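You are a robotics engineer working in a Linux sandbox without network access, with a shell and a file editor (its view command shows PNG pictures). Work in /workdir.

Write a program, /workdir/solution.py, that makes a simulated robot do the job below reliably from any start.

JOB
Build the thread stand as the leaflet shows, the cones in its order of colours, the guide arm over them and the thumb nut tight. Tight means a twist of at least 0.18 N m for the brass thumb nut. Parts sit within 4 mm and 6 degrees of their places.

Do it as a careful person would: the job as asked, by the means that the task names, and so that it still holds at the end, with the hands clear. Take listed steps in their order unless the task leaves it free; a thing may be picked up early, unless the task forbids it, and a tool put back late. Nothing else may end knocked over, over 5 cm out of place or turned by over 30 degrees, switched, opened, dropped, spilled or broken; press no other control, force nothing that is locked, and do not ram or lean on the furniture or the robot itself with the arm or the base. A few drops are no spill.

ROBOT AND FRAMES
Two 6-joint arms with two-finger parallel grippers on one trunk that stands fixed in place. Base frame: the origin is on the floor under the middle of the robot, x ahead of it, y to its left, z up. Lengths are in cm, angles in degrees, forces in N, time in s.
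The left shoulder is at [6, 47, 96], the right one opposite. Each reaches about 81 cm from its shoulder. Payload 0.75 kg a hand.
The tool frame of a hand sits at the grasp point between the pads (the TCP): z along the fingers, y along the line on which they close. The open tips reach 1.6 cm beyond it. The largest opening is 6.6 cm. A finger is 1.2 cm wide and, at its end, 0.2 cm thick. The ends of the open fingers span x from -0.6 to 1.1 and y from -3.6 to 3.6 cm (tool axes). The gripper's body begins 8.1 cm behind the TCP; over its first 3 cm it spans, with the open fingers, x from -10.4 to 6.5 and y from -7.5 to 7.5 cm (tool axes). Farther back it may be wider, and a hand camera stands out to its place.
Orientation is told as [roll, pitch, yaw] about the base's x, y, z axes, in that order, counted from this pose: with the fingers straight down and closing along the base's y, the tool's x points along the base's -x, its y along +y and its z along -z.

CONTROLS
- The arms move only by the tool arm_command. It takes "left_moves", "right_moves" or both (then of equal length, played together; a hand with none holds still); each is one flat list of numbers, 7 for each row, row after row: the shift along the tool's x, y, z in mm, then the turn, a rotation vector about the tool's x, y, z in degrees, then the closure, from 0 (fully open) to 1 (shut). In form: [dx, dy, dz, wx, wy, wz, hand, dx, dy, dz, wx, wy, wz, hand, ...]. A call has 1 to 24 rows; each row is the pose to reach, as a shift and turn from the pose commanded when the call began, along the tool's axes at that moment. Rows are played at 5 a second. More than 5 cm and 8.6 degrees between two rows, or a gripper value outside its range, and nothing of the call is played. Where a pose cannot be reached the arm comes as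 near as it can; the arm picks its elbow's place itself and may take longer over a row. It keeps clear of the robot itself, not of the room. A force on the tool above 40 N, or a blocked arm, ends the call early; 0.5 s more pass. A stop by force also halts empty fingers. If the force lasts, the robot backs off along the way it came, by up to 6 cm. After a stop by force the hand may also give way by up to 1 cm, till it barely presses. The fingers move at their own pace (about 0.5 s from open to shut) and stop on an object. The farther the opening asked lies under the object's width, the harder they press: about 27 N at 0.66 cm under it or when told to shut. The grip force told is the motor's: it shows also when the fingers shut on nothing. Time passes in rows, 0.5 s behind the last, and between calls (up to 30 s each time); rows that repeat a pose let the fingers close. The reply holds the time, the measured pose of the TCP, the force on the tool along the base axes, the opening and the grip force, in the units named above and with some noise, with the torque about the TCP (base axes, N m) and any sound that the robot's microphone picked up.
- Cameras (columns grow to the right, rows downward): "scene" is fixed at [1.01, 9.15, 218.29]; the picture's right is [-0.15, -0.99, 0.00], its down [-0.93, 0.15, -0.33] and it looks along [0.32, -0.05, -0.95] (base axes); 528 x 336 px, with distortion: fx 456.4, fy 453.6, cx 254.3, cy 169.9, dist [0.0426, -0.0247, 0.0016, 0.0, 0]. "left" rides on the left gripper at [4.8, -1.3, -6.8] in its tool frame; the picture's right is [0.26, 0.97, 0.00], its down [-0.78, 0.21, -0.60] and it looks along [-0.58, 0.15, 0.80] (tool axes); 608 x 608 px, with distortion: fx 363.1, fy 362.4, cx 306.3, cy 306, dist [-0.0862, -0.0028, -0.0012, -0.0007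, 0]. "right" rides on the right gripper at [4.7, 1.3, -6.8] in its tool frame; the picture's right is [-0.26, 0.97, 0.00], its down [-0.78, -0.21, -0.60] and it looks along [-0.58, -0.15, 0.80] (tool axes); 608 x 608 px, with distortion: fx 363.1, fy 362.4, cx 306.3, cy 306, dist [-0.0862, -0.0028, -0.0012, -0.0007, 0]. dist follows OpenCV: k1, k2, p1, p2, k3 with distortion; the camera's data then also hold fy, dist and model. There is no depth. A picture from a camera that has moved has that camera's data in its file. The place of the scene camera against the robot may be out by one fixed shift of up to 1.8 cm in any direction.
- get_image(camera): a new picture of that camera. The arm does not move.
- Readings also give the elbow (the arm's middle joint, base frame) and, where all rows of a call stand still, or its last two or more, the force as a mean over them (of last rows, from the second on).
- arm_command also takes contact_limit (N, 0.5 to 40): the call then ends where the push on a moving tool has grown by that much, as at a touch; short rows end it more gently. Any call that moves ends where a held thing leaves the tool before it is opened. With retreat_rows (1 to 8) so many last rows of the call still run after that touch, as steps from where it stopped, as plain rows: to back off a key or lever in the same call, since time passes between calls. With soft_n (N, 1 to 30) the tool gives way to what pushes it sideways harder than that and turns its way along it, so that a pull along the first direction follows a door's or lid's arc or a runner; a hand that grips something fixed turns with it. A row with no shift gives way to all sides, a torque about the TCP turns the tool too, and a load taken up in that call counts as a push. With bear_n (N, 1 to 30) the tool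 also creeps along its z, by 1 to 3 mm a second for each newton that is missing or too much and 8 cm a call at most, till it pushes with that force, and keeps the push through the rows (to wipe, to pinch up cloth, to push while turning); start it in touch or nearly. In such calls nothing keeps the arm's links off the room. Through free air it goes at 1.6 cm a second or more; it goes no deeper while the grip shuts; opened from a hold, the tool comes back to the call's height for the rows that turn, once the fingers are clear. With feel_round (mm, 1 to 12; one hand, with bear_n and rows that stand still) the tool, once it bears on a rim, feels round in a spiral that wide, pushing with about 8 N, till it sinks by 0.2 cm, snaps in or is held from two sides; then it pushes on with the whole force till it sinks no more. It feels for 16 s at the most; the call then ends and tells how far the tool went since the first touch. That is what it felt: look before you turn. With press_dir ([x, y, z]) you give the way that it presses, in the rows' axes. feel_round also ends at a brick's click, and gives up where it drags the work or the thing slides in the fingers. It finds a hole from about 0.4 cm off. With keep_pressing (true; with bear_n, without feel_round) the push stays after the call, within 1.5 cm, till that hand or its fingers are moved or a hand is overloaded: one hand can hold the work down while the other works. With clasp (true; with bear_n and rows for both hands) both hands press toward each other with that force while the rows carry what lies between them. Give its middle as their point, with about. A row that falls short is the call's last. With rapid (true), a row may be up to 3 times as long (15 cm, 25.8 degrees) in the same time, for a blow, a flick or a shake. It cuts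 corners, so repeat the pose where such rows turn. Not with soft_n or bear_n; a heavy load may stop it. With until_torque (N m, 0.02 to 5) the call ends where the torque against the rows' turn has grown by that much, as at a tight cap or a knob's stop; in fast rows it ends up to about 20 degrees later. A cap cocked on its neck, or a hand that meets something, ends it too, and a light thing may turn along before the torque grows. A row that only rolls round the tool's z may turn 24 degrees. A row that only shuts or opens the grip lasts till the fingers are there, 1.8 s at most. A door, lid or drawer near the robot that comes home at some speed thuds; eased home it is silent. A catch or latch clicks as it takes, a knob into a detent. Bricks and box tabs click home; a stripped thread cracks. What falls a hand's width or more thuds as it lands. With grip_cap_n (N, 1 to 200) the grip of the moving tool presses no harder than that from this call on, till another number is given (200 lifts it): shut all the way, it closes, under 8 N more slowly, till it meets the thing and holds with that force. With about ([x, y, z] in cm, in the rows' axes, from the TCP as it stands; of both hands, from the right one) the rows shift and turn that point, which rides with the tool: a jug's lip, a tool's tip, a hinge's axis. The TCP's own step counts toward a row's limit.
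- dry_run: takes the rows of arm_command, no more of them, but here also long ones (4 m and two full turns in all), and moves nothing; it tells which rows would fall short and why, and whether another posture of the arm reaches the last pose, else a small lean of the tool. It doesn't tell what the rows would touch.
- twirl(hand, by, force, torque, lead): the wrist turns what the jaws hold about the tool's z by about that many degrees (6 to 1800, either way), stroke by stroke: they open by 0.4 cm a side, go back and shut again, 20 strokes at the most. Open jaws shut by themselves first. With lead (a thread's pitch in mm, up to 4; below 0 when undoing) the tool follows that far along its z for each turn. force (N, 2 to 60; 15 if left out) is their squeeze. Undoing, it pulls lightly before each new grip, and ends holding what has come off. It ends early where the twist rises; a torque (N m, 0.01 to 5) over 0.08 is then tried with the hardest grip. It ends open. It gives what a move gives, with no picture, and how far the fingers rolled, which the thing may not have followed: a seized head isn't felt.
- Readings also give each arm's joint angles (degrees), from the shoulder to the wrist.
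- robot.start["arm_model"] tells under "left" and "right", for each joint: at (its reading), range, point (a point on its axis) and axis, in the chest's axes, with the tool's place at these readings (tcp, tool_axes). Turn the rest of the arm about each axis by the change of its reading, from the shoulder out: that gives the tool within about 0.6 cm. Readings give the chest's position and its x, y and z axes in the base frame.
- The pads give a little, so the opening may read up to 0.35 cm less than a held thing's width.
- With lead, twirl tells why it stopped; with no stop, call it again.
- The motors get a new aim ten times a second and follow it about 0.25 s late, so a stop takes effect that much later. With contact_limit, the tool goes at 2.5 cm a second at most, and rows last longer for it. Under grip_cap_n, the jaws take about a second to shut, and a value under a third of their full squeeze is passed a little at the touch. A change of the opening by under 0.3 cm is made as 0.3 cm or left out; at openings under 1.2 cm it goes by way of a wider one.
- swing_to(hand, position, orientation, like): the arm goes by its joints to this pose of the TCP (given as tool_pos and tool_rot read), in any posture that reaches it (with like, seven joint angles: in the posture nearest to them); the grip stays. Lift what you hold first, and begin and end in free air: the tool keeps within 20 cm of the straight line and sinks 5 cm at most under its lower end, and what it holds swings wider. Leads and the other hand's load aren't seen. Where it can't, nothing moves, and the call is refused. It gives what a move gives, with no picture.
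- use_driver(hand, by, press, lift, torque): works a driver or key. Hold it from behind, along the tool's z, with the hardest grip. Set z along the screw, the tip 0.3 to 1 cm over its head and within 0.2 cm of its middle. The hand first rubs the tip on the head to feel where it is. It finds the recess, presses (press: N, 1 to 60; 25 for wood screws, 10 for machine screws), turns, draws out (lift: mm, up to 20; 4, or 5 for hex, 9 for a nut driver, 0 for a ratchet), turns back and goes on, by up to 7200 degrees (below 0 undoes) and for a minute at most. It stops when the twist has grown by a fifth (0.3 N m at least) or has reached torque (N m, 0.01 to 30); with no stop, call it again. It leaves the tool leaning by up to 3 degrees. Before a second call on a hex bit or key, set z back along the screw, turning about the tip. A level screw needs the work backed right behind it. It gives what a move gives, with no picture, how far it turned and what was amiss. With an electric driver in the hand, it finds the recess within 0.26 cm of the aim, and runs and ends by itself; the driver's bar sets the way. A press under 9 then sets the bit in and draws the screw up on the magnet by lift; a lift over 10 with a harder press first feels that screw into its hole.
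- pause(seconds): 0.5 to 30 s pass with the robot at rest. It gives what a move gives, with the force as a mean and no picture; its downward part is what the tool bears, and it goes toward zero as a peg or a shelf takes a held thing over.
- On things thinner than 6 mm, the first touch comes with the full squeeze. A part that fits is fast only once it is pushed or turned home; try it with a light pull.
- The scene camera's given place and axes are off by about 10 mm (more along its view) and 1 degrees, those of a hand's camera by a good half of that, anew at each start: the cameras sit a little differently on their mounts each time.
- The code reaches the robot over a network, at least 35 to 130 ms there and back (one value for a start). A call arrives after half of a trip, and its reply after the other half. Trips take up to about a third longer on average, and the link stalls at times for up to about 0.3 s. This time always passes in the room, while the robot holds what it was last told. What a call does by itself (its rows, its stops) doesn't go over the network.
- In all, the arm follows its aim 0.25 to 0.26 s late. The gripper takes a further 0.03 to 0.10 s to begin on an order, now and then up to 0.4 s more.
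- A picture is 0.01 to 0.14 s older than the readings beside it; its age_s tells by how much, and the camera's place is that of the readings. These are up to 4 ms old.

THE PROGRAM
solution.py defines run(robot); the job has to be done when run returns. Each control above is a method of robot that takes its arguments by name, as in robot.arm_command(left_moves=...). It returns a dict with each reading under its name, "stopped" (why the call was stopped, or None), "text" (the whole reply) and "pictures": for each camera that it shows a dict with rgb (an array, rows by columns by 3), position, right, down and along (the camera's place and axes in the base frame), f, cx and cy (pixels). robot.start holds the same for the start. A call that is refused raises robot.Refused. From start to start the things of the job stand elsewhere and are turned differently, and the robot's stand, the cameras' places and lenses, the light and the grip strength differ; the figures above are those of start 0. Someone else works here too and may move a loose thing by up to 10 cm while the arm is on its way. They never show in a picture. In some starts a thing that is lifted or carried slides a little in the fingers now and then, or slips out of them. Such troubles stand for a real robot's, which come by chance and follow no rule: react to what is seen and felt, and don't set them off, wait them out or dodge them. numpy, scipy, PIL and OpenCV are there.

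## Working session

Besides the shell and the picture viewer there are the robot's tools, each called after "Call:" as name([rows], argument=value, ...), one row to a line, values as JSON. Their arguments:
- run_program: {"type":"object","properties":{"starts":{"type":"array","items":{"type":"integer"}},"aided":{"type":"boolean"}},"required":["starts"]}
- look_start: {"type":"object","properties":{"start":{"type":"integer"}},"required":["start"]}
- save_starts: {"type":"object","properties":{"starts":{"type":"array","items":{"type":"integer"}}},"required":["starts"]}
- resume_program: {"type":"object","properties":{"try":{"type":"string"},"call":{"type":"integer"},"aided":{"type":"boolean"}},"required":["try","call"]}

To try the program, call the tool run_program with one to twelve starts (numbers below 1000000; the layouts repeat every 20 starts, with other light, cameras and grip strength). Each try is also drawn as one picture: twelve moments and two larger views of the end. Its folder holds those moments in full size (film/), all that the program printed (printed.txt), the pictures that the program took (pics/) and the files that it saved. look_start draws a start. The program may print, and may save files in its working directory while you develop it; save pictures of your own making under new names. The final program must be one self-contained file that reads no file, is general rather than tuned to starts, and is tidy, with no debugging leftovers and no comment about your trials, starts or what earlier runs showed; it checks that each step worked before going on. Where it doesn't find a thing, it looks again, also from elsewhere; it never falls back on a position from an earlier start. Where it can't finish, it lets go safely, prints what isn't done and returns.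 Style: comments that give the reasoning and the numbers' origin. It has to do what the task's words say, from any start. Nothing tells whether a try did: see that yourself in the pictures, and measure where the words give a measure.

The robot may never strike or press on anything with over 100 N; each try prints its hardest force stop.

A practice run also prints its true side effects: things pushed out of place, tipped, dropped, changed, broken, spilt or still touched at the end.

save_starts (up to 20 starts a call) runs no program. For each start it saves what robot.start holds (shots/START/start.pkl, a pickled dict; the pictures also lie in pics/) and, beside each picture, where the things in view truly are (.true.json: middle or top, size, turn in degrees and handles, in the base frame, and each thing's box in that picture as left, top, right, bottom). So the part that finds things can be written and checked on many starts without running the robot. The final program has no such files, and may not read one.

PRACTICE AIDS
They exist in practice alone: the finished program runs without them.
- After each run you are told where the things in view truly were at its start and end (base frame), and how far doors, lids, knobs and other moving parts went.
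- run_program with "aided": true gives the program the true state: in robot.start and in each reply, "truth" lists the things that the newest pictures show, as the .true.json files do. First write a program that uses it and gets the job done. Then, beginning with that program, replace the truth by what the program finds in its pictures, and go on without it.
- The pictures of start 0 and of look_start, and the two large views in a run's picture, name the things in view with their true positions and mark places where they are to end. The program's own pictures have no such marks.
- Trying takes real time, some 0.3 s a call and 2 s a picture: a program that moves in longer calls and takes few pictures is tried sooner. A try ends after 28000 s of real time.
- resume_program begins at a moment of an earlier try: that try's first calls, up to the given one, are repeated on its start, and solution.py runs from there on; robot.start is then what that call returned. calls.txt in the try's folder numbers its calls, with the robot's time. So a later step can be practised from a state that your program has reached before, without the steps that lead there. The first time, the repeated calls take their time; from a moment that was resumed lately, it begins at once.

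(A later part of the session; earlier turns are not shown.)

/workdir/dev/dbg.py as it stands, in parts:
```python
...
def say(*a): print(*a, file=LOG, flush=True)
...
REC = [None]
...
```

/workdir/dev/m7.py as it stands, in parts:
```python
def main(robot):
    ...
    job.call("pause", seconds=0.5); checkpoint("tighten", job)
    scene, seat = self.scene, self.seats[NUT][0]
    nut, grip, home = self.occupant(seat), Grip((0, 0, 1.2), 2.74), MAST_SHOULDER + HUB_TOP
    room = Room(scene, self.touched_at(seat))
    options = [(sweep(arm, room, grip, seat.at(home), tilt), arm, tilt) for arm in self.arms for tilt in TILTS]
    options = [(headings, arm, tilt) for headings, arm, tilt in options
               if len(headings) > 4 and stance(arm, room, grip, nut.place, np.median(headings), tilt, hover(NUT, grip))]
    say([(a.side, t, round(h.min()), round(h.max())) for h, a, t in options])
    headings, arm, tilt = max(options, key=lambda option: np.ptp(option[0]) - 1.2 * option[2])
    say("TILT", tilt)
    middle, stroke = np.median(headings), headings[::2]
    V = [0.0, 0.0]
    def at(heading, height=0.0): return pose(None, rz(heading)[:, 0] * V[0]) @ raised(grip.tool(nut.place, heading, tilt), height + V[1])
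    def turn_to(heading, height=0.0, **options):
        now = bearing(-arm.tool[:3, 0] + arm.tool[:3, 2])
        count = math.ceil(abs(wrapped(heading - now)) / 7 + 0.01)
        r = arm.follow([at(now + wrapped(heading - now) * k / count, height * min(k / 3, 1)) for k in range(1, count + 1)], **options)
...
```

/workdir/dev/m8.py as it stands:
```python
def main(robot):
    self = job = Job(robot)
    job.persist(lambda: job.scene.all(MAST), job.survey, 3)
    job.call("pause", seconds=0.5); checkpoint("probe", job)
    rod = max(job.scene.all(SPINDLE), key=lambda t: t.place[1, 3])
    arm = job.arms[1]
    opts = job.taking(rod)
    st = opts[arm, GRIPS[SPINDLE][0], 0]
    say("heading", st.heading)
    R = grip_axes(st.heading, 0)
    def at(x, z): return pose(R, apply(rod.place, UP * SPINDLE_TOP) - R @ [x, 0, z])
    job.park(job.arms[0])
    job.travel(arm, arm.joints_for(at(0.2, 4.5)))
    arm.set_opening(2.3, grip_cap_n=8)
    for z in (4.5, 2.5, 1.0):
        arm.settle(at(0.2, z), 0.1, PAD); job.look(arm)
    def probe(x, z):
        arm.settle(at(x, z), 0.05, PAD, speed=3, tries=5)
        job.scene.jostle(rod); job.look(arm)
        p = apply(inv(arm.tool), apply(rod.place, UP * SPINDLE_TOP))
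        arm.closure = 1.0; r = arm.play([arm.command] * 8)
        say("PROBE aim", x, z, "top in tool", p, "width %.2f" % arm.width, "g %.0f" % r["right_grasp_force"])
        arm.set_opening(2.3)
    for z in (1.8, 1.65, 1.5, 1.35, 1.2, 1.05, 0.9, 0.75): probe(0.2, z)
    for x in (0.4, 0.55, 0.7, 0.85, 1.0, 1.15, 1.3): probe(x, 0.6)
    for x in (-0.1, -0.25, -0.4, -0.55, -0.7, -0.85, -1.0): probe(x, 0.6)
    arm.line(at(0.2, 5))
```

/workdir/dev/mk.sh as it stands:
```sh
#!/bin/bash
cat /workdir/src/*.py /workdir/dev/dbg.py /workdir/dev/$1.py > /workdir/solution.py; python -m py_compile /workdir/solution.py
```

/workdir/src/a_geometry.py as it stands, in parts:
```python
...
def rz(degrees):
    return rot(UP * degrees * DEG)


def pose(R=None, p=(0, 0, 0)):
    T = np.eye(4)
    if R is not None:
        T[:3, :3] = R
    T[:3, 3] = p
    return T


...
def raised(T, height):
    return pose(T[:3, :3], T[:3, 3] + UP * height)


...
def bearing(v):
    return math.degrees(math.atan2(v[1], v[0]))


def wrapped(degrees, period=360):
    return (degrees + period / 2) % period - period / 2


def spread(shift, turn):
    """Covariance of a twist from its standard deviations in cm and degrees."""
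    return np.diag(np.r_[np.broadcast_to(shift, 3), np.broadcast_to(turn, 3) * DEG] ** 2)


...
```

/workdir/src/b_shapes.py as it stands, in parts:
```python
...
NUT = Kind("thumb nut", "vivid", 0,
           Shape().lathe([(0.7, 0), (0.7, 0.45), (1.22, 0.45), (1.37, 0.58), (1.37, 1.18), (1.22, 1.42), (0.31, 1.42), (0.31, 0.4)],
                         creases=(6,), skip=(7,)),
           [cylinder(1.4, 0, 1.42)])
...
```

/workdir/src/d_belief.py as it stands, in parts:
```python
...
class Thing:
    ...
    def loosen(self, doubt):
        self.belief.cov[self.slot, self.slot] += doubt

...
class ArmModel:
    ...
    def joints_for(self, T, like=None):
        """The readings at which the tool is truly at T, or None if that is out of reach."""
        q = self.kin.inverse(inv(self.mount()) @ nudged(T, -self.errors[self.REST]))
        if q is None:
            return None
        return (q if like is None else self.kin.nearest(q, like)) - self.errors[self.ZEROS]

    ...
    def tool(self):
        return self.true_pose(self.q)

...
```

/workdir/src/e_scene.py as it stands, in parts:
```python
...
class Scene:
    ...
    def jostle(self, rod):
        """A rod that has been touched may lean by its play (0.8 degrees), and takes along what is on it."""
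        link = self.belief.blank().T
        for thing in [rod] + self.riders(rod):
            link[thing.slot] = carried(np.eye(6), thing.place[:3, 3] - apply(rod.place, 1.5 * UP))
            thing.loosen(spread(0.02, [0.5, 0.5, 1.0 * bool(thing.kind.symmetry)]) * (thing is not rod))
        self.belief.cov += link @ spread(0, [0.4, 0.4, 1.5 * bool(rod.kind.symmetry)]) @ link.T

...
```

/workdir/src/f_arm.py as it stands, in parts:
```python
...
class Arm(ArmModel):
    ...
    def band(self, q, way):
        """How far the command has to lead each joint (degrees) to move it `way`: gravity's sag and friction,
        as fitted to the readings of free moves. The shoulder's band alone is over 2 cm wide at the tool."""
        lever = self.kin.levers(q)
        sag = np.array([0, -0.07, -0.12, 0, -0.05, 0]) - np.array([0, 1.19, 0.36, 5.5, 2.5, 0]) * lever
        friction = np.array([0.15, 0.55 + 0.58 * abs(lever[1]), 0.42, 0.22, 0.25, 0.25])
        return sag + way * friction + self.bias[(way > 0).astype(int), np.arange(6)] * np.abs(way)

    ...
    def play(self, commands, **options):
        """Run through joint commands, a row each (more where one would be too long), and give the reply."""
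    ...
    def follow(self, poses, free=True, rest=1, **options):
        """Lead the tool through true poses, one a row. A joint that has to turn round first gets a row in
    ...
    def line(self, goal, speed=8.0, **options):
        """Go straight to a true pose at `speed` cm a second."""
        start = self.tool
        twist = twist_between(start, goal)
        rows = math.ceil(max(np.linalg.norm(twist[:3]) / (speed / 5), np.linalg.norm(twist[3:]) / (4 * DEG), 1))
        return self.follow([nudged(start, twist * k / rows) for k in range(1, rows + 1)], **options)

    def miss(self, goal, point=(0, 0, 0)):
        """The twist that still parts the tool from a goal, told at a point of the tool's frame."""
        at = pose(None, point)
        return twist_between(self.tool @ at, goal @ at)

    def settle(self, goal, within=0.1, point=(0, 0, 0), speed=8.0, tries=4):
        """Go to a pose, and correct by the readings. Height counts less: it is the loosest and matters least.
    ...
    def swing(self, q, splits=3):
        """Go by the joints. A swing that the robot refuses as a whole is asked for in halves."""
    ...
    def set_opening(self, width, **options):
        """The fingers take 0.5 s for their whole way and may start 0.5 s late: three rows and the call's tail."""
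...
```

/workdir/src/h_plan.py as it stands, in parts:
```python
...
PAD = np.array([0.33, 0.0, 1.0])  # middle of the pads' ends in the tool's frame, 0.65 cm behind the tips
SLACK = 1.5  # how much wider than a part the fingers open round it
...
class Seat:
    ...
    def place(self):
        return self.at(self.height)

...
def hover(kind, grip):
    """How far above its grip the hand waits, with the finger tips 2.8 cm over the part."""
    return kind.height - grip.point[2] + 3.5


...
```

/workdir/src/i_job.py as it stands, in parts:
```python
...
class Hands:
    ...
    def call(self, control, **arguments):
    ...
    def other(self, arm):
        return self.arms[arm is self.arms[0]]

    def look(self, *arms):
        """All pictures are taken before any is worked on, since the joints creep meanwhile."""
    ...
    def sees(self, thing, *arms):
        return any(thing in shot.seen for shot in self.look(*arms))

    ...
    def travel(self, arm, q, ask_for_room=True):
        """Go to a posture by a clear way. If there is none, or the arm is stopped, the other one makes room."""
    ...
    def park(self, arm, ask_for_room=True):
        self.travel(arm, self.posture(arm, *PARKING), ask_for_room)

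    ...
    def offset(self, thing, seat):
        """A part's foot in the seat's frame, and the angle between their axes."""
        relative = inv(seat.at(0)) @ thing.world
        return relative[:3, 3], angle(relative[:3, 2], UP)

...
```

```bash
cd /workdir/dev; grep CHECKPOINT ../runs/021_start41/dbg.txt; tail -12 ../runs/021_start41/dbg.txt | cut -c1-150; python - <<'EOF'
s=open('m8.py').read()
s=s.replace('''        arm.closure = 1.0; r = arm.play([arm.command] * 8)
        say("PROBE aim", x, z, "top in tool", p, "width %.2f" % arm.width, "g %.0f" % r["right_grasp_force"])
        arm.set_opening(2.3)
''','''        arm.closure = 1.0; left = ""
        try: arm.play([arm.command] * 8)
        except Trouble: left = "LEFT"
        r = REC[0].log[-1][2]
        say("PROBE aim", x, z, "top in tool", p, "width %.2f" % arm.width, "g %.0f" % r["right_grasp_force"], r["right_wrist_force"], left)
        if left: arm.closure = 0.6; arm.command = arm.q + arm.band(arm.q, 0 * arm.way); r = job.call("arm_command", right_moves=[0, 0, 0, 0, 0, 0, 0.6] * 3); arm.swing(arm.joints_for(at(0.2, 4)))
        arm.set_opening(2.3)
''').replace("for z in (1.8, 1.65, 1.5,","for z in (1.6, 1.5,")
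open('m8.py','w').write(s)
EOF
./mk.sh m8
```

```text
CHECKPOINT probe call 32
PROBE aim 0.2 1.65 top in tool [0.22 0.05 1.74] width 0.00 g 3
   #56 open r 2.3 t94 F[5.3, 2.4, -2.9] M[-0.03, 0.15, -0.03] w2.31 g0
   #57 line r z11.6 miss [-0.11 -0.05 -0.03] [-0.    0.19  0.07] t95 F[1.5, 1.2, 3.3] M[0.01, 0.1, -0.02] w2.31 g0
   #58 line r z11.6 miss [-0.07 -0.1  -0.02] [-0.18  0.06  0.18] t97 F[6.8, 3.5, -2.5] M[0.02, -0.13, -0.01] w2.31 g0
   #59 line r z11.6 miss [-0.12 -0.05 -0.03] [-0.09  0.15  0.22] t98 F[10.8, 5.2, -3.1] M[0.01, 0.13, 0.02] w2.31 g0
   #60 line r z11.6 miss [-0.11 -0.04 -0.04] [-0.09  0.14  0.22] t98 F[9.3, 4.0, -1.5] M[-0.03, 0.08, -0.01] w2.31 g0
   #61 line r z11.6 miss [-0.04 -0.06 -0.01] [-0.06  0.22  0.07] t99 F[11.5, 6.1, -1.0] M[-0.08, 0.19, -0.02] w2.31 g0
    o19 r 
STOPPED stopped in row 2 (right hand): the held thing left the tool; the commanded pose is now the measured one
CRASH Trouble('the right arm was stopped: stopped in row 2 (right hand): the held thing left the tool; the commanded pose is now the measured one') st
PRINT #63 CRASH Trouble('the right arm was stopped: stopped in row 2 (right hand): the held thing left the tool; the commanded pose is now the measure
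END calls 63 pics 19 cpu 28
```

Call:
run_program(starts=[41], aided=true)

```text
start 41: the program ran to its end; ended at 276 s after 194 calls; force stops 0; side effects: none; picture: runs/022_start41/film.png
truly, at the start (base frame, cm): spindle middle [50.0, -25.0, 79.3], turned -90.0 degrees; cone dish middle [30.1, 15.9, 74.8], turned -172.0 degrees; tapered sleeve middle [27.2, 24.7, 75.6], turned -106.0 degrees; overlock cone middle [41.7, 26.7, 79.0], turned -18.0 degrees; spindle middle [50.0, -29.5, 79.3], turned -90.0 degrees; cone dish middle [39.1, 14.1, 74.8], turned -161.0 degrees; tapered sleeve middle [29.7, 4.7, 75.6], turned -28.0 degrees; overlock cone middle [62.7, 27.4, 79.0], turned 112.0 degrees; spindle middle [50.0, -34.0, 79.3], turned -90.0 degrees; cone dish middle [37.5, -0.3, 74.8], turned -108.0 degrees; tapered sleeve middle [46.8, 13.4, 75.6], turned -64.0 degrees; overlock cone middle [33.7, 24.3, 79.0], turned -96.0 degrees; square mast middle [50.0, -39.5, 85.6], turned -90.0 degrees; thread guide arm middle [40.5, -32.5, 74.9], turned -102.0 degrees; brass thumb nut middle [33.4, -10.1, 74.7], turned 110.0 degrees; thread stand leaflet middle [64.5, -7.1, 87.3], turned -89.0 degrees
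truly, at the end (base frame, cm): spindle middle [50.1, -24.9, 79.4], turned -99.0 degrees; cone dish middle [30.1, 15.9, 74.8], turned -172.0 degrees; tapered sleeve middle [27.2, 24.7, 75.6], turned -106.0 degrees; overlock cone middle [41.7, 26.7, 79.0], turned -18.0 degrees; spindle middle [50.0, -29.5, 79.3], turned -90.0 degrees; cone dish middle [39.1, 14.1, 74.8], turned -161.0 degrees; tapered sleeve middle [29.7, 4.7, 75.6], turned -28.0 degrees; overlock cone middle [62.7, 27.4, 79.0], turned 112.0 degrees; spindle middle [50.0, -34.0, 79.3], turned -90.0 degrees; cone dish middle [37.5, -0.3, 74.8], turned -108.0 degrees; tapered sleeve middle [46.8, 13.4, 75.6], turned -64.0 degrees; overlock cone middle [33.7, 24.3, 79.0], turned -96.0 degrees; square mast middle [50.0, -39.5, 85.6], turned -90.0 degrees; thread guide arm middle [40.5, -32.5, 74.9], turned -102.0 degrees; brass thumb nut middle [33.4, -10.1, 74.7], turned 110.0 degrees; thread stand leaflet middle [64.5, -7.1, 87.3], turned -89.0 degrees
```

```bash
cd /workdir/runs; grep "PROBE\|heading" 022_start41/dbg.txt | cut -c1-200
```

```text
heading 26.334724221155717
PROBE aim 0.2 1.6 top in tool [ 0.24 -0.11  1.62] width 0.00 g 6 [6.5, 3.0, -2.6] 
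PROBE aim 0.2 1.5 top in tool [0.29 0.07 1.57] width 0.00 g 0 [0.1, 0.8, -3.5] LEFT
PROBE aim 0.2 1.35 top in tool [0.05 0.   1.36] width 0.69 g 25 [6.9, 3.1, 0.0] 
PROBE aim 0.2 1.2 top in tool [0.29 0.12 1.28] width 0.75 g 6 [2.9, 0.5, -1.1] 
PROBE aim 0.2 1.05 top in tool [0.17 0.11 1.12] width 0.75 g 8 [4.7, 3.1, 0.1] 
PROBE aim 0.2 0.9 top in tool [0.13 0.06 0.85] width 0.69 g 24 [4.5, 2.8, 0.1] 
PROBE aim 0.2 0.75 top in tool [0.16 0.02 0.77] width 0.75 g 5 [-4.7, -2.7, 1.4] 
PROBE aim 0.4 0.6 top in tool [0.35 0.05 0.61] width 0.69 g 26 [-2.1, -0.3, 3.0] 
PROBE aim 0.55 0.6 top in tool [ 0.52 -0.07  0.61] width 0.75 g 6 [-4.3, -1.6, 1.5] 
PROBE aim 0.7 0.6 top in tool [0.74 0.03 0.63] width 0.75 g 7 [7.5, 3.8, -0.8] 
PROBE aim 0.85 0.6 top in tool [ 0.72 -0.03  0.49] width 0.69 g 25 [1.1, 0.1, -0.7] 
PROBE aim 1.0 0.6 top in tool [ 0.97 -0.    0.55] width 0.75 g 5 [8.2, 3.6, 0.2] 
PROBE aim 1.15 0.6 top in tool [1.14 0.03 0.62] width 0.00 g 9 [-5.0, -1.7, 1.0] 
PROBE aim 1.3 0.6 top in tool [1.26 0.03 0.61] width 0.00 g 0 [-8.7, -4.4, -0.7] 
PROBE aim -0.1 0.6 top in tool [-0.12  0.04  0.54] width 0.75 g 5 [6.3, 3.4, 0.8] 
PROBE aim -0.25 0.6 top in tool [-0.24  0.01  0.64] width 0.75 g 7 [9.7, 4.0, -0.6] 
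PROBE aim -0.4 0.6 top in tool [-0.37  0.05  0.64] width 0.69 g 18 [-6.0, -3.1, 0.9] 
PROBE aim -0.55 0.6 top in tool [-0.58  0.05  0.6 ] width 0.00 g 0 [-2.6, -1.5, -5.0] 
PROBE aim -0.7 0.6 top in tool [-0.67  0.28  0.51] width 0.00 g 6 [-0.5, -0.9, 1.0] 
PROBE aim -0.85 0.6 top in tool [-0.84  0.11  0.63] width 0.00 g 0 [-3.3, -1.6, 1.2] 
PROBE aim -1.0 0.6 top in tool [-1.    0.01  0.59] width 0.00 g 0 [-2.7, -2.5, 1.2] 
```

```bash
cd /workdir/dev; ls -lt m*.py nutlib.py | head; cat nutlib.py | head -60; cat m6.py | head -50; grep -h "STROKE\|twist" ../runs/015_start9/dbg.txt ../runs/014_start9/dbg.txt| tail -20 | cut -c1-160
```

```text
-rw-r--r-- 1 agent agent 1610 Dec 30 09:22 m8.py
-rw-r--r-- 1 agent agent 4352 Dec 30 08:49 m7.py
-rw-r--r-- 1 agent agent    1 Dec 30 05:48 m0.py
-rw-r--r-- 1 agent agent 2041 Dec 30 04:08 m6.py
-rw-r--r-- 1 agent agent 1993 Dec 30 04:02 m5.py
-rw-r--r-- 1 agent agent  658 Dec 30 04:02 nutlib.py
-rw-r--r-- 1 agent agent 1995 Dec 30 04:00 m4.py
-rw-r--r-- 1 agent agent  868 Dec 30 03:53 m3.py
-rw-r--r-- 1 agent agent  763 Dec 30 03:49 m2.py
-rw-r--r-- 1 agent agent  688 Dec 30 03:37 m1.py
def arc_range(arm, room, place, tilt):
    grip = GRIPS[NUT][0]; mid = bearing(place[:3, 3] - arm.kin.shoulder); ends = []
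    for s in (1, -1):
        h = None
        for d in range(0, 121, 4):
            q = arm.joints_for(grip.tool(place, mid + s * d, tilt))
            if not allowed(arm, q) or q[2] < 22 or abs(q[4]) < 12 or room.gap(arm, q, 4.2, tips_low=True) < 0.5: break
            h = mid + s * d
        ends.append(h)
    return ends
def truth_nut(job):
    r = job.robot.get_image(camera="left")
    return [(t["name"][-3:], t["centre"], t["yaw"]) for t in r["truth"] if t["name"] in ("brass thumb nut", "square mast", "thread guide arm")]
def arc_range(arm, room, place, tilt):
    grip = GRIPS[NUT][0]; mid = bearing(place[:3, 3] - arm.kin.shoulder); ends = []
    for s in (1, -1):
        h = None
        for d in range(0, 121, 4):
            q = arm.joints_for(grip.tool(place, mid + s * d, tilt))
            if not allowed(arm, q) or q[2] < 22 or abs(q[4]) < 12 or room.gap(arm, q, 4.2, tips_low=True) < 0.5: break
            h = mid + s * d
        ends.append(h)
    return ends
def truth_nut(job):
    r = job.robot.get_image(camera="left")
    return [(t["name"][-3:], t["centre"], t["yaw"]) for t in r["truth"] if t["name"] in ("brass thumb nut", "square mast", "thread guide arm")]

def hs(a, c, step=7.5): return np.linspace(a, c, math.ceil(abs(a - c) / step) + 1)[1:]
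def main(robot):
    job, seat, b, watcher = restore("/workdir/runs/014_start9/ck_s18.pkl", 393); sc = job.scene; mast = sc.one(MAST); nut = sc.one(NUT); guide = sc.one(GUIDE)
    job.call("pause", seconds=0.5); arm = b.arm; grip = Grip((0, 0, 1.2), 2.74); tilt = 43
    room = job.room_for(arm, [nut, mast, guide])
    h0, h1 = arc_range(arm, room, seat.at(seat.entry), tilt); h0 -= 8; h1 += 4; say(h0, h1)
    def at(h, t=tilt, dz=0): return raised(grip.tool(nut.place, h, t), dz)
    h = h1
    for k in range(34):
        arm.follow([at(x) for x in hs(h, h0)])
        nut.loosen(spread([0.1, 0.1, 0.05], [0.3, 0.3, 0])); job.look(arm)
        arm.settle(at(h0), 0.15, PAD, tries=2); arm.set_opening(0)
        t0 = truth_nut(job)
        try: r = arm.follow([at(x, dz=-0.1 * (h0 - x) / 360) for x in hs(h0, h1, 5)], free=False, until_torque=0.25)
        except Trouble: say(REC[0].log[-1][2]["text"][:300])
        m = arm.miss(at(h1), PAD); s = state(arm); h = bearing(arm.tool[:3, 2])
        t1 = truth_nut(job); say("STROKE", k, s, m[:3], m[3:] / DEG, t1, "turned", wrapped(t1[-1][2] - t0[-1][2]), "z %.2f" % (nut.place[2, 3] - mast.place[2, 3]))
        arm.set_opening(4.2)
        job.call("pause", seconds=0.5); checkpoint("s%d" % k, job, seat, b, watcher)
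        if k > 6: break
STROKE 5 t315 F[-7.2, -13.7, -3.2] M[0.31, -0.05, 0.17] w2.64 g33 [ 0.12 -0.04 -0.1 ] [-0.48 -0.19  0.06] [('ast', [50.5, 0.0, 86.0], -2.0), ('arm', [47.7, 0.1,
STROKE 6 t328 F[-7.5, -13.2, -2.6] M[0.38, -0.08, 0.16] w2.64 g33 [ 0.14 -0.07 -0.09] [-0.24 -0.12  0.39] [('ast', [50.4, 0.0, 86.0], -2.0), ('arm', [47.6, 0.1,
STROKE 7 t342 F[-7.7, -12.0, -3.3] M[0.42, -0.1, 0.22] w2.62 g33 [ 0.23 -0.03 -0.1 ] [-0.42 -0.07  0.41] [('ast', [50.4, 0.0, 86.0], -1.0), ('arm', [47.6, 0.0, 
STROKE 8 t356 F[-6.9, -12.8, -3.8] M[0.41, -0.09, 0.19] w2.62 g33 [ 0.11 -0.05  0.05] [-0.39  0.02  0.09] [('ast', [50.4, 0.0, 86.0], -1.0), ('arm', [47.6, 0.0,
STROKE 9 t370 F[-7.2, -13.9, -3.1] M[0.26, 0.04, 0.19] w2.64 g33 [ 0.07 -0.06 -0.02] [-0.33 -0.25  0.09] [('ast', [50.4, 0.0, 86.0], -1.0), ('arm', [47.5, 0.0, 
STROKE 10 t384 F[-8.5, -12.9, -2.5] M[0.44, -0.03, 0.21] w2.64 g33 [ 0.1  -0.11  0.  ] [-0.31 -0.21  0.16] [('ast', [50.4, 0.0, 86.0], 0.0), ('arm', [47.5, 0.1,
STROKE 11 t398 F[-8.1, -13.4, 0.4] M[0.37, -0.09, 0.17] w2.64 g33 [ 0.15 -0.02 -0.06] [-0.21  0.02  0.24] [('ast', [50.4, 0.0, 86.0], 0.0), ('arm', [47.5, 0.0, 
STROKE 12 t412 F[-8.2, -12.9, -2.4] M[0.21, -0.13, 0.11] w2.64 g33 [ 0.03 -0.01 -0.  ] [-0.35  0.01  0.13] [('ast', [50.4, 0.0, 86.0], -1.0), ('arm', [47.6, 0.0
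STROKE 13 t426 F[-7.5, -12.6, -2.2] M[0.35, -0.02, 0.17] w2.64 g33 [ 0.15 -0.1   0.05] [ 0.02 -0.32  0.17] [('ast', [50.4, 0.0, 86.0], -1.0), ('arm', [47.5, 0.1
STROKE 14 t439 F[-8.3, -13.2, -1.4] M[0.32, -0.03, 0.18] w2.64 g33 [ 0.04 -0.05 -0.01] [-0.29 -0.06  0.06] [('ast', [50.4, 0.0, 86.0], -2.0), ('arm', [47.6, 0.1
STROKE 15 t452 F[-6.9, -13.0, -1.5] M[0.16, -0.09, 0.14] w2.64 g33 [-0.02 -0.02  0.03] [-0.15 -0.19  0.13] [('ast', [50.5, 0.0, 86.0], -3.0), ('arm', [47.7, 0.1
STROKE 16 t466 F[-8.4, -14.2, 0.9] M[0.22, 0.0, 0.17] w2.64 g33 [ 0.05 -0.09  0.05] [-0.11 -0.19  0.1 ] [('ast', [50.5, 0.0, 86.0], -2.0), ('arm', [47.8, 0.1, 9
STROKE 17 t479 F[-8.0, -13.0, -0.5] M[0.26, -0.01, 0.15] w2.64 g33 [ 0.04 -0.09  0.1 ] [-0.13 -0.26 -0.16] [('ast', [50.5, 0.0, 86.0], -2.0), ('arm', [47.8, 0.1
STROKE 18 t493 F[-8.9, -13.7, 0.1] M[0.17, -0.1, 0.16] w2.64 g32 [ 0.02 -0.04  0.02] [-0.14 -0.27 -0.05] [('ast', [50.5, 0.0, 86.0], -3.0), ('arm', [47.8, 0.1, 
STROKE 19 t507 F[-8.6, -14.1, -2.1] M[0.18, -0.09, 0.2] w2.64 g34 [-0.01 -0.02 -0.05] [-0.24 -0.16  0.04] [('ast', [50.5, 0.0, 86.0], -3.0), ('arm', [47.8, 0.1,
STROKE 20 t521 F[-7.5, -14.2, -0.6] M[-0.04, -0.06, 0.19] w2.64 g33 [-0.28  0.07 -0.23] [-0.04  0.43 -0.5 ] [('ast', [50.5, 0.0, 86.0], -2.0), ('arm', [47.7, 0.
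STROKE 21 t536 F[-8.7, -13.4, -0.1] M[0.24, 0.05, 0.2] w2.64 g33 [ 0.01 -0.03 -0.03] [-0.32  0.09 -0.08] [('ast', [50.5, 0.0, 86.0], -3.0), ('arm', [47.8, 0.1, 
STROKE 22 t551 F[-8.8, -15.3, -0.8] M[0.19, -0.11, 0.17] w2.64 g33 [-0.15 -0.11 -0.03] [-0.05 -0.13 -0.32] [('ast', [50.5, 0.0, 86.0], -2.0), ('arm', [47.8, 0.2
STROKE 23 t564 F[-8.1, -14.2, -0.4] M[0.17, -0.08, 0.63] w2.64 g33 [ 0.01 -0.1   0.01] [ 0.83  0.1  -1.07] [('ast', [50.5, 0.0, 86.0], -4.0), ('arm', [47.8, 0.2
STROKE 24 t579 F[-7.9, -14.2, 0.4] M[0.14, -0.05, 0.6] w2.64 g33 [ 0.02 -0.09  0.04] [ 0.61 -0.   -1.27] [('ast', [50.5, 0.0, 86.0], -4.0), ('arm', [47.8, 0.2, 
```

```bash
cd /workdir/dev; python - <<'EOF'
s=open('m7.py').read()
i=s.index('    headings, arm, tilt = max(options')
s=s[:i]+'''    headings, arm, tilt = [o for o in options if o[1].side == "right" and o[2] == 43][0]
    middle, stroke = np.median(headings), headings[::2]
    V = [0.2, 0.0, 43]
    def at(heading, height=0.0): return pose(None, rz(heading)[:, 0] * V[0]) @ raised(grip.tool(nut.place, heading, V[2]), height + V[1])
    def turn_to(heading, height=0.0, **options):
        now = bearing(-arm.tool[:3, 0] + arm.tool[:3, 2])
        count = math.ceil(abs(wrapped(heading - now)) / 7 + 0.01)
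        r = arm.follow([at(now + wrapped(heading - now) * k / count, height * min(k / 3, 1)) for k in range(1, count + 1)], **options)
        lever = (arm.tool[:3, 3] - nut.place[:3, 3]) / 100
        return r[arm.side + "_torque"][2] + np.cross(lever, r[arm.side + "_wrist_force"])[2]
    self.park(self.other(arm))
    self.travel(arm, arm.joints_for(at(middle, hover(NUT, grip))))
    arm.set_opening(grip.width + SLACK, grip_cap_n=27)
    self.look(arm)
    arm.settle(at(middle), 0.1, PAD, speed=5)
    last = [None]
    def look_again():
        scene.jostle(seat.parent)
        nut.loosen(spread([0, 0, 0.1], 0)); self.sees(nut, arm)
        t = [t for t in REC[0].log[-1][2]["truth"] if "nut" in t["name"]][0]
        d = 0 if last[0] is None else wrapped(t["yaw"] - last[0]); last[0] = t["yaw"]
        return self.offset(nut, seat)[0][2] - home, d
    def one(shut, gap, marks, idle=0):
        arm.settle(at(marks[0]), 0.15, PAD, tries=2)
        if shut: arm.set_opening(0)
        M, W, X = [], [arm.width], []
        try:
            for h in marks[1:]:
                M.append(turn_to(h, free=not shut)); W.append(arm.width)
                X.append(rz(h).T @ arm.miss(at(h), PAD)[:3])
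        except Trouble as e:
            say("STROKE trouble", e); M += [0] * (len(marks) - 1 - len(M))
            arm.set_opening(grip.width + SLACK); arm.swing(arm.joints_for(at(marks[len(W)], 0.5)))
        g = REC[0].log[-1][2]["right_grasp_force"]
        arm.set_opening(grip.width + SLACK)
        turn_to(marks[0])
        gap, d = look_again()
        say("STROKE", shut, V, np.array(M) - idle, "w %.2f %.2f g%.0f" % (W[0], W[-1], g), "gap %.2f turned %.0f" % (gap, d), *(np.array(X).T if len(marks) > 4 and shut else ()))
        return gap, d, M
    turn_to(stroke[0]); gap, d = look_again()
    for k in range(25):
        V[1] = -0.1 - max(gap, 0) * 0.7
        gap, d, M = one(1, gap, [stroke[0], middle, stroke[-1]])
        if abs(d) < 90 and gap < 0.25: break
    marks = middle + np.linspace(35, -35, 6)
    turn_to(marks[0])
    for tilt, variants in ((43, [(0, 0, 27), (0.25, -0.15, 27), (0.5, -0.15, 27), (0, 0, 200), (0.25, -0.15, 200), (0.5, -0.15, 200)]), (50, [(0.3, -0.15, 200), (0.7, -0.15, 200)]), (28, [(0, -0.15, 200)])):
        V[:] = 0.2, 0, tilt
        if tilt == 28: marks = middle + np.linspace(28, -28, 5)
        arm.settle(at(marks[0]), 0.15, PAD)
        idle = np.mean([one(0, gap, marks)[2] for _ in range(2)], 0)
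        for f, h, cap in variants:
            V[:2] = f, h
            arm.set_opening(grip.width + SLACK, grip_cap_n=cap)
            say("STROKE cap", cap)
            for _ in range(2): one(1, 0, marks, idle)
    turn_to(middle)
    arm.line(at(middle, hover(NUT, grip)))
    self.park(arm)
'''
open('m7.py','w').write(s)
EOF
./mk.sh m7
```

```text
(no output)
```

Call:
run_program(starts=[41,9], aided=true)

```text
start 41: the program ran to its end; ended at 930 s after 561 calls; force stops 0; side effects: none; picture: runs/023_start41/film.png
truly, at the start (base frame, cm): spindle middle [50.0, -25.0, 79.3], turned -90.0 degrees; cone dish middle [30.1, 15.9, 74.8], turned -172.0 degrees; tapered sleeve middle [27.2, 24.7, 75.6], turned -106.0 degrees; overlock cone middle [41.7, 26.7, 79.0], turned -18.0 degrees; spindle middle [50.0, -29.5, 79.3], turned -90.0 degrees; cone dish middle [39.1, 14.1, 74.8], turned -161.0 degrees; tapered sleeve middle [29.7, 4.7, 75.6], turned -28.0 degrees; overlock cone middle [62.7, 27.4, 79.0], turned 112.0 degrees; spindle middle [50.0, -34.0, 79.3], turned -90.0 degrees; cone dish middle [37.5, -0.3, 74.8], turned -108.0 degrees; tapered sleeve middle [46.8, 13.4, 75.6], turned -64.0 degrees; overlock cone middle [33.7, 24.3, 79.0], turned -96.0 degrees; square mast middle [50.0, -39.5, 85.6], turned -90.0 degrees; thread guide arm middle [40.5, -32.5, 74.9], turned -102.0 degrees; brass thumb nut middle [33.4, -10.1, 74.7], turned 110.0 degrees; thread stand leaflet middle [64.5, -7.1, 87.3], turned -89.0 degrees
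truly, at the end (base frame, cm): spindle middle [50.0, -25.0, 79.3], turned -90.0 degrees; cone dish middle [30.1, 15.9, 74.8], turned -172.0 degrees; tapered sleeve middle [27.2, 24.7, 75.6], turned -106.0 degrees; overlock cone middle [41.7, 26.7, 79.0], turned -18.0 degrees; spindle middle [50.0, -29.5, 79.3], turned -90.0 degrees; tapered sleeve middle [29.7, 4.7, 75.6], turned -28.0 degrees; overlock cone middle [62.7, 27.4, 79.0], turned 112.0 degrees; spindle middle [50.0, -34.0, 79.3], turned -90.0 degrees; cone dish middle [37.5, -0.3, 74.8], turned -108.0 degrees; tapered sleeve middle [46.8, 13.4, 75.6], turned -64.0 degrees; overlock cone middle [33.7, 24.3, 79.0], turned -96.0 degrees; square mast middle [50.5, -5.0, 86.0], turned -92.0 degrees; thread guide arm middle [47.7, -4.8, 94.9], turned -94.0 degrees; brass thumb nut middle [50.4, -5.0, 96.5], turned -42.0 degrees

start 9: the program ran to its end; ended at 1096 s after 728 calls; force stops 0; side effects: none; picture: runs/023_start9/film.png
truly, at the start (base frame, cm): spindle middle [50.0, -20.0, 79.3], turned -90.0 degrees; cone dish middle [32.4, 20.4, 74.8], turned -57.0 degrees; tapered sleeve middle [36.9, 10.9, 75.6], turned 67.0 degrees; overlock cone middle [42.1, 30.5, 79.0], turned -79.0 degrees; spindle middle [50.0, -24.5, 79.3], turned -90.0 degrees; cone dish middle [42.2, 21.3, 74.8], turned -19.0 degrees; tapered sleeve middle [32.1, -2.9, 75.6], turned -77.0 degrees; overlock cone middle [52.7, 32.5, 79.0], turned 60.0 degrees; spindle middle [50.0, -29.0, 79.3], turned -90.0 degrees; cone dish middle [50.9, 20.5, 74.8], turned -90.0 degrees; tapered sleeve middle [36.0, -10.1, 75.6], turned 17.0 degrees; overlock cone middle [30.5, 31.8, 79.0], turned -91.0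 degrees; square mast middle [50.0, -34.5, 85.6], turned -90.0 degrees; thread guide arm middle [38.2, -25.5, 74.9], turned 84.0 degrees; brass thumb nut middle [29.6, 8.5, 74.7], turned -142.0 degrees; thread stand leaflet middle [64.7, 4.0, 87.3], turned -90.0 degrees
truly, at the end (base frame, cm): spindle middle [50.0, -20.0, 79.3], turned -90.0 degrees; cone dish middle [32.4, 20.4, 74.8], turned -57.0 degrees; tapered sleeve middle [36.9, 10.9, 75.6], turned 67.0 degrees; overlock cone middle [42.1, 30.5, 79.0], turned -79.0 degrees; spindle middle [50.0, -24.5, 79.3], turned -90.0 degrees; cone dish middle [42.2, 21.3, 74.8], turned -19.0 degrees; tapered sleeve middle [32.1, -2.9, 75.6], turned -77.0 degrees; overlock cone middle [52.7, 32.5, 79.0], turned 60.0 degrees; spindle middle [50.0, -29.0, 79.3], turned -90.0 degrees; cone dish middle [50.9, 20.5, 74.8], turned -90.0 degrees; tapered sleeve middle [36.0, -10.1, 75.6], turned 17.0 degrees; overlock cone middle [30.5, 31.8, 79.0], turned -91.0 degrees; square mast middle [50.5, 0.0, 86.0], turned -2.0 degrees; thread guide arm middle [47.7, 0.2, 94.9], turned -95.0 degrees; brass thumb nut middle [50.5, 0.0, 96.5], turned 88.0 degrees
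truly, parts that move: light switch rocker turns from -7 (shut) to 7 (open) degrees: 7 at the start, 7 to 7 on the way, 7 at the end
#176 the mast won't go onto its seat; trying again
```

```bash
cd /workdir/runs; for s in 41 9; do grep "STROKE" 023_start$s/dbg.txt | tail -n +15 | cut -c8-200; done
```

```text
1 [0.2, np.float64(-0.21617507494258134), 43] [0.03 0.19] w 2.67 2.67 g26 gap 0.12 turned -133
1 [0.2, np.float64(-0.18728049830755608), 43] [0.09 0.25] w 2.67 2.64 g25 gap 0.10 turned -128
1 [0.2, np.float64(-0.17176091488369175), 43] [0.07 0.07] w 2.70 2.43 g26 gap 0.09 turned -83
0 [0.2, 0, 43] [0.14 0.03 0.08 0.1  0.15] w 4.23 4.23 g0 gap 0.06 turned 0
0 [0.2, 0, 43] [0.14 0.05 0.02 0.09 0.15] w 4.23 4.23 g0 gap 0.05 turned 0
cap 27
1 [0, 0, 43] [0.31 0.25 0.16 0.27 0.02] w 2.64 2.67 g26 gap 0.05 turned -8 [ 0.06 -0.01  0.02  0.01  0.  ] [0.08 0.07 0.07 0.07 0.04] [0.13 0.08 0.09 0.07 0.04]
1 [0, 0, 43] [0.13 0.23 0.09 0.23 0.05] w 2.70 2.64 g24 gap 0.04 turned -1 [-0.05 -0.08 -0.1  -0.05 -0.11] [-0.11 -0.1  -0.11 -0.08 -0.02] [-0.38 -0.37 -0.36 -0.34 -0.32]
cap 27
1 [0.25, -0.15, 43] [0.07 0.26 0.1  0.09 0.19] w 2.70 2.28 g24 gap 0.03 turned 1 [-0.14 -0.21 -0.25 -0.38 -0.64] [-0.14 -0.15 -0.08  0.12  0.28] [-0.07 -0.09 -0.12 -0.18 -0.26]
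1 [0.25, -0.15, 43] [0.13 0.19 0.16 0.19 0.16] w 2.70 2.67 g23 gap 0.02 turned -46 [ 0.03 -0.05 -0.01 -0.03 -0.12] [ 0.06  0.03  0.   -0.03 -0.02] [0.14 0.07 0.07 0.03 0.02]
cap 27
1 [0.5, -0.15, 43] [0.21 0.25 0.02 0.04 0.22] w 2.61 2.34 g21 gap 0.02 turned -21 [-0.13 -0.07 -0.19 -0.22 -0.49] [-0.08 -0.09 -0.04  0.11  0.21] [ 0.09  0.08 -0.02 -0.03 -0.15]
1 [0.5, -0.15, 43] [0.02 0.04 0.08 0.05 0.16] w 2.64 2.34 g22 gap 0.01 turned -2 [-0.12 -0.19 -0.29 -0.32 -0.48] [-0.04  0.02  0.1   0.19  0.33] [ 0.09  0.03 -0.02 -0.07 -0.16]
cap 200
1 [0, 0, 43] [0.17 0.39 0.18 0.25 0.2 ] w 2.67 2.70 g33 gap -0.01 turned -1 [ 0.01 -0.05 -0.04  0.01  0.02] [ 0.06  0.01 -0.01 -0.04 -0.09] [0.14 0.14 0.1  0.1  0.07]
1 [0, 0, 43] [0.17 0.43 0.2  0.3  0.28] w 2.67 2.70 g33 gap -0.02 turned 0 [-0.1  -0.04 -0.01  0.1   0.08] [-0.02 -0.08 -0.1  -0.12 -0.12] [-0.01  0.03 -0.02 -0.02 -0.02]
cap 200
1 [0.25, -0.15, 43] [0.16 0.27 0.01 0.07 0.1 ] w 2.64 2.34 g30 gap -0.02 turned 1 [-0.07 -0.09 -0.14 -0.23 -0.5 ] [-0.05 -0.08 -0.03  0.1   0.27] [-0.04 -0.05 -0.07 -0.1  -0.14]
1 [0.25, -0.15, 43] [0.15 0.32 0.05 0.11 0.15] w 2.67 2.31 g33 gap -0.02 turned 0 [ 0.09 -0.09 -0.09 -0.3  -0.63] [0.07 0.07 0.13 0.27 0.43] [-0.06 -0.09 -0.12 -0.14 -0.17]
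cap 200
1 [0.5, -0.15, 43] [0.22 0.27 0.23 0.28 0.07] w 2.64 2.61 g33 gap -0.02 turned -20 [0.16 0.1  0.01 0.   0.03] [ 0.08  0.05 -0.03  0.01  0.03] [0.14 0.07 0.05 0.02 0.  ]
1 [0.5, -0.15, 43] [ 0.16  0.34  0.29  0.09 -0.02] w 2.67 2.40 g33 gap -0.03 turned -19 [ 0.07  0.04 -0.04 -0.08 -0.25] [-0.08 -0.11 -0.13 -0.05  0.16] [0.1  0.06 0.02 0.02 0.02]
0 [0.2, 0, 50] [0.16 0.06 0.1  0.17 0.15] w 4.20 4.20 g0 gap -0.03 turned 0
0 [0.2, 0, 50] [0.16 0.07 0.03 0.12 0.18] w 4.20 4.20 g0 gap -0.02 turned 0
cap 200
1 [0.3, -0.15, 50] [0.35 0.25 0.11 0.08 0.22] w 2.61 2.37 g33 gap -0.02 turned 0 [-0.06 -0.11 -0.25 -0.39 -0.54] [0.02 0.07 0.14 0.29 0.39] [ 0.01 -0.03 -0.06 -0.1  -0.16]
1 [0.3, -0.15, 50] [0.39 0.37 0.22 0.14 0.2 ] w 2.61 2.40 g33 gap -0.02 turned -12 [-0.07 -0.09 -0.28 -0.4  -0.51] [ 0.04 -0.01  0.06  0.21  0.31] [ 0.07 -0.01  0.   -0.04 -0.07]
cap 200
1 [0.7, -0.15, 50] [0.15 0.19 0.2  0.25 0.19] w 2.58 2.28 g34 gap -0.01 turned 0 [-0.16 -0.2  -0.27 -0.31 -0.43] [-0.04 -0.03  0.06  0.13  0.26] [-0.11 -0.15 -0.19 -0.2  -0.36]
trouble the right arm was stopped: stopped in row 4 (right hand): the held thing left the tool; the commanded pose is now the measured one
1 [0.7, -0.15, 50] [ 0.02  0.07  0.1   0.17 -0.17] w 2.64 2.28 g0 gap -0.00 turned 0 [-0.04 -0.12 -0.2  -0.32] [ 0.09 -0.01  0.09  0.24] [-0.2  -0.24 -0.24 -0.3 ]
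0 [0.2, 0, 28] [0.01 0.02 0.04 0.06] w 4.20 4.20 g0 gap 0.08 turned 0
0 [0.2, 0, 28] [ 0.06 -0.01  0.08  0.09] w 4.20 4.20 g0 gap 0.11 turned 0
cap 200
1 [0, -0.15, 28] [0.46 0.17 0.29 0.27] w 2.64 2.70 g32 gap 0.10 turned -2 [ 0.01 -0.01 -0.02 -0.  ] [ 0.06  0.06 -0.01 -0.04] [ 0.01 -0.    0.01  0.02]
1 [0, -0.15, 28] [0.44 0.21 0.33 0.19] w 2.67 2.70 g33 gap 0.11 turned 0 [ 0.03  0.   -0.01  0.05] [-0.05 -0.1  -0.15 -0.19] [ 0.05  0.04  0.02 -0.01]
1 [0.2, np.float64(-0.27898898648588144), 43] [0.04 0.24] w 2.68 2.68 g26 gap 0.23 turned -105
1 [0.2, np.float64(-0.2602332027004799), 43] [0.03 0.23] w 2.66 2.66 g26 gap 0.21 turned -102
1 [0.2, np.float64(-0.24353189570641937), 43] [0.05 0.23] w 2.68 2.68 g26 gap 0.19 turned -104
1 [0.2, np.float64(-0.22998629097411544), 43] [0.06 0.19] w 2.64 2.64 g26 gap 0.15 turned -103
1 [0.2, np.float64(-0.20590445806713653), 43] [0.04 0.18] w 2.68 2.68 g25 gap 0.12 turned -104
1 [0.2, np.float64(-0.1832985513264024), 43] [0.04 0.21] w 2.64 2.64 g25 gap 0.11 turned -104
1 [0.2, np.float64(-0.1745940054436897), 43] [0.01 0.4 ] w 2.70 2.64 g23 gap 0.09 turned -88
0 [0.2, 0, 43] [0.11 0.04 0.02 0.11 0.08] w 4.22 4.22 g0 gap 0.09 turned 0
0 [0.2, 0, 43] [0.09 0.04 0.02 0.13 0.14] w 4.22 4.22 g0 gap 0.08 turned 0
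cap 27
1 [0, 0, 43] [0.28 0.07 0.34 0.27 0.23] w 2.66 2.64 g25 gap 0.09 turned -17 [0.05 0.   0.1  0.14 0.19] [ 0.03  0.04  0.01 -0.02 -0.05] [0.15 0.13 0.1  0.07 0.03]
1 [0, 0, 43] [0.34 0.23 0.23 0.24 0.09] w 2.68 2.64 g25 gap 0.09 turned -2 [0.1  0.12 0.04 0.06 0.09] [-0.04 -0.07 -0.04 -0.08 -0.09] [ 0.06  0.03  0.   -0.05 -0.07]
cap 27
1 [0.25, -0.15, 43] [0.2  0.14 0.18 0.26 0.18] w 2.70 2.68 g24 gap 0.09 turned -35 [0.02 0.01 0.02 0.05 0.12] [-0.12 -0.08 -0.09 -0.07 -0.08] [0.18 0.15 0.14 0.11 0.08]
1 [0.25, -0.15, 43] [0.06 0.3  0.13 0.33 0.2 ] w 2.68 2.68 g24 gap 0.08 turned -1 [-0.07 -0.    0.01  0.09  0.12] [-0.05 -0.05 -0.07 -0.07 -0.09] [0.12 0.09 0.07 0.05 0.01]
cap 27
1 [0.5, -0.15, 43] [0.01 0.29 0.15 0.06 0.11] w 2.68 2.30 g26 gap 0.08 turned 2 [-0.01 -0.06 -0.15 -0.27 -0.52] [-0.   -0.07 -0.03  0.09  0.25] [ 0.08  0.08  0.03 -0.04 -0.15]
1 [0.5, -0.15, 43] [ 0.09  0.34  0.18 -0.02  0.25] w 2.68 2.28 g24 gap 0.08 turned 0 [ 0.03 -0.04 -0.14 -0.36 -0.63] [0.13 0.06 0.11 0.24 0.31] [-0.1  -0.12 -0.16 -0.19 -0.24]
cap 200
1 [0, 0, 43] [0.14 0.46 0.2  0.36 0.29] w 2.68 2.68 g33 gap 0.08 turned -2 [ 0.1   0.15 -0.07 -0.11 -0.05] [ 0.11  0.12  0.07  0.01 -0.05] [-0.11 -0.12 -0.17 -0.2  -0.19]
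1 [0, 0, 43] [0.04 0.54 0.26 0.45 0.34] w 2.68 2.68 g33 gap 0.08 turned -1 [ 0.16  0.04 -0.03 -0.01 -0.06] [ 0.02 -0.02 -0.02 -0.06 -0.07] [0.12 0.1  0.07 0.07 0.04]
cap 200
1 [0.25, -0.15, 43] [0.19 0.46 0.22 0.34 0.32] w 2.68 2.68 g33 gap 0.08 turned 0 [ 0.13  0.11 -0.1  -0.09 -0.05] [ 0.04 -0.01  0.01 -0.04 -0.06] [ 0.01  0.   -0.06 -0.06 -0.07]
1 [0.25, -0.15, 43] [0.21 0.43 0.25 0.35 0.03] w 2.68 2.68 g33 gap 0.08 turned -1 [ 0.11  0.03 -0.14 -0.06 -0.12] [ 0.03  0.   -0.01 -0.06 -0.09] [-0.07 -0.07 -0.14 -0.15 -0.15]
cap 200
1 [0.5, -0.15, 43] [ 0.21  0.28  0.1  -0.04  0.17] w 2.64 2.28 g33 gap 0.08 turned 1 [ 0.07 -0.   -0.16 -0.33 -0.59] [0.11 0.02 0.03 0.13 0.25] [-0.03 -0.05 -0.09 -0.14 -0.16]
1 [0.5, -0.15, 43] [0.2  0.42 0.28 0.26 0.26] w 2.66 2.64 g33 gap 0.08 turned -1 [ 0.08  0.09 -0.11 -0.11 -0.25] [0.13 0.07 0.06 0.02 0.04] [-0.09 -0.11 -0.14 -0.15 -0.16]
0 [0.2, 0, 50] [0.15 0.08 0.   0.16 0.16] w 4.22 4.22 g0 gap 0.06 turned 0
0 [0.2, 0, 50] [0.12 0.08 0.05 0.15 0.19] w 4.22 4.22 g0 gap 0.06 turned 0
cap 200
1 [0.3, -0.15, 50] [0.22 0.38 0.27 0.21 0.32] w 2.68 2.62 g33 gap 0.05 turned -44 [ 0.13  0.09 -0.02 -0.05  0.01] [ 0.14  0.06  0.06 -0.02 -0.07] [0.48 0.28 0.16 0.16 0.1 ]
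1 [0.3, -0.15, 50] [0.5  0.2  0.41 0.19 0.31] w 2.64 2.62 g33 gap 0.04 turned 0 [ 0.07  0.03 -0.06 -0.14 -0.1 ] [0.11 0.13 0.07 0.04 0.01] [-0.03 -0.07 -0.08 -0.11 -0.13]
cap 200
1 [0.7, -0.15, 50] [0.37 0.17 0.15 0.36 0.08] w 2.60 2.22 g33 gap 0.03 turned 0 [ 0.02 -0.03 -0.26 -0.34 -0.61] [0.08 0.06 0.11 0.19 0.28] [-0.08 -0.11 -0.17 -0.24 -0.38]
1 [0.7, -0.15, 50] [0.3  0.16 0.24 0.22 0.16] w 2.60 2.32 g33 gap 0.03 turned 0 [-0.02 -0.11 -0.28 -0.31 -0.46] [0.1  0.04 0.12 0.22 0.27] [ 0.03 -0.   -0.05 -0.1  -0.12]
0 [0.2, 0, 28] [ 0.07  0.04 -0.01  0.09] w 4.22 4.22 g0 gap 0.08 turned 0
0 [0.2, 0, 28] [0.01 0.01 0.06 0.06] w 4.22 4.22 g0 gap 0.09 turned 0
cap 200
1 [0, -0.15, 28] [0.37 0.12 0.41 0.16] w 2.64 2.64 g33 gap 0.11 turned -3 [ 0.01 -0.03 -0.04 -0.01] [0.15 0.11 0.07 0.02] [-0.05 -0.06 -0.09 -0.13]
1 [0, -0.15, 28] [0.4  0.19 0.42 0.17] w 2.62 2.64 g33 gap 0.12 turned 0 [-0.07  0.01  0.05  0.08] [-0.02 -0.02 -0.03 -0.05] [-0.03 -0.03 -0.08 -0.07]
```

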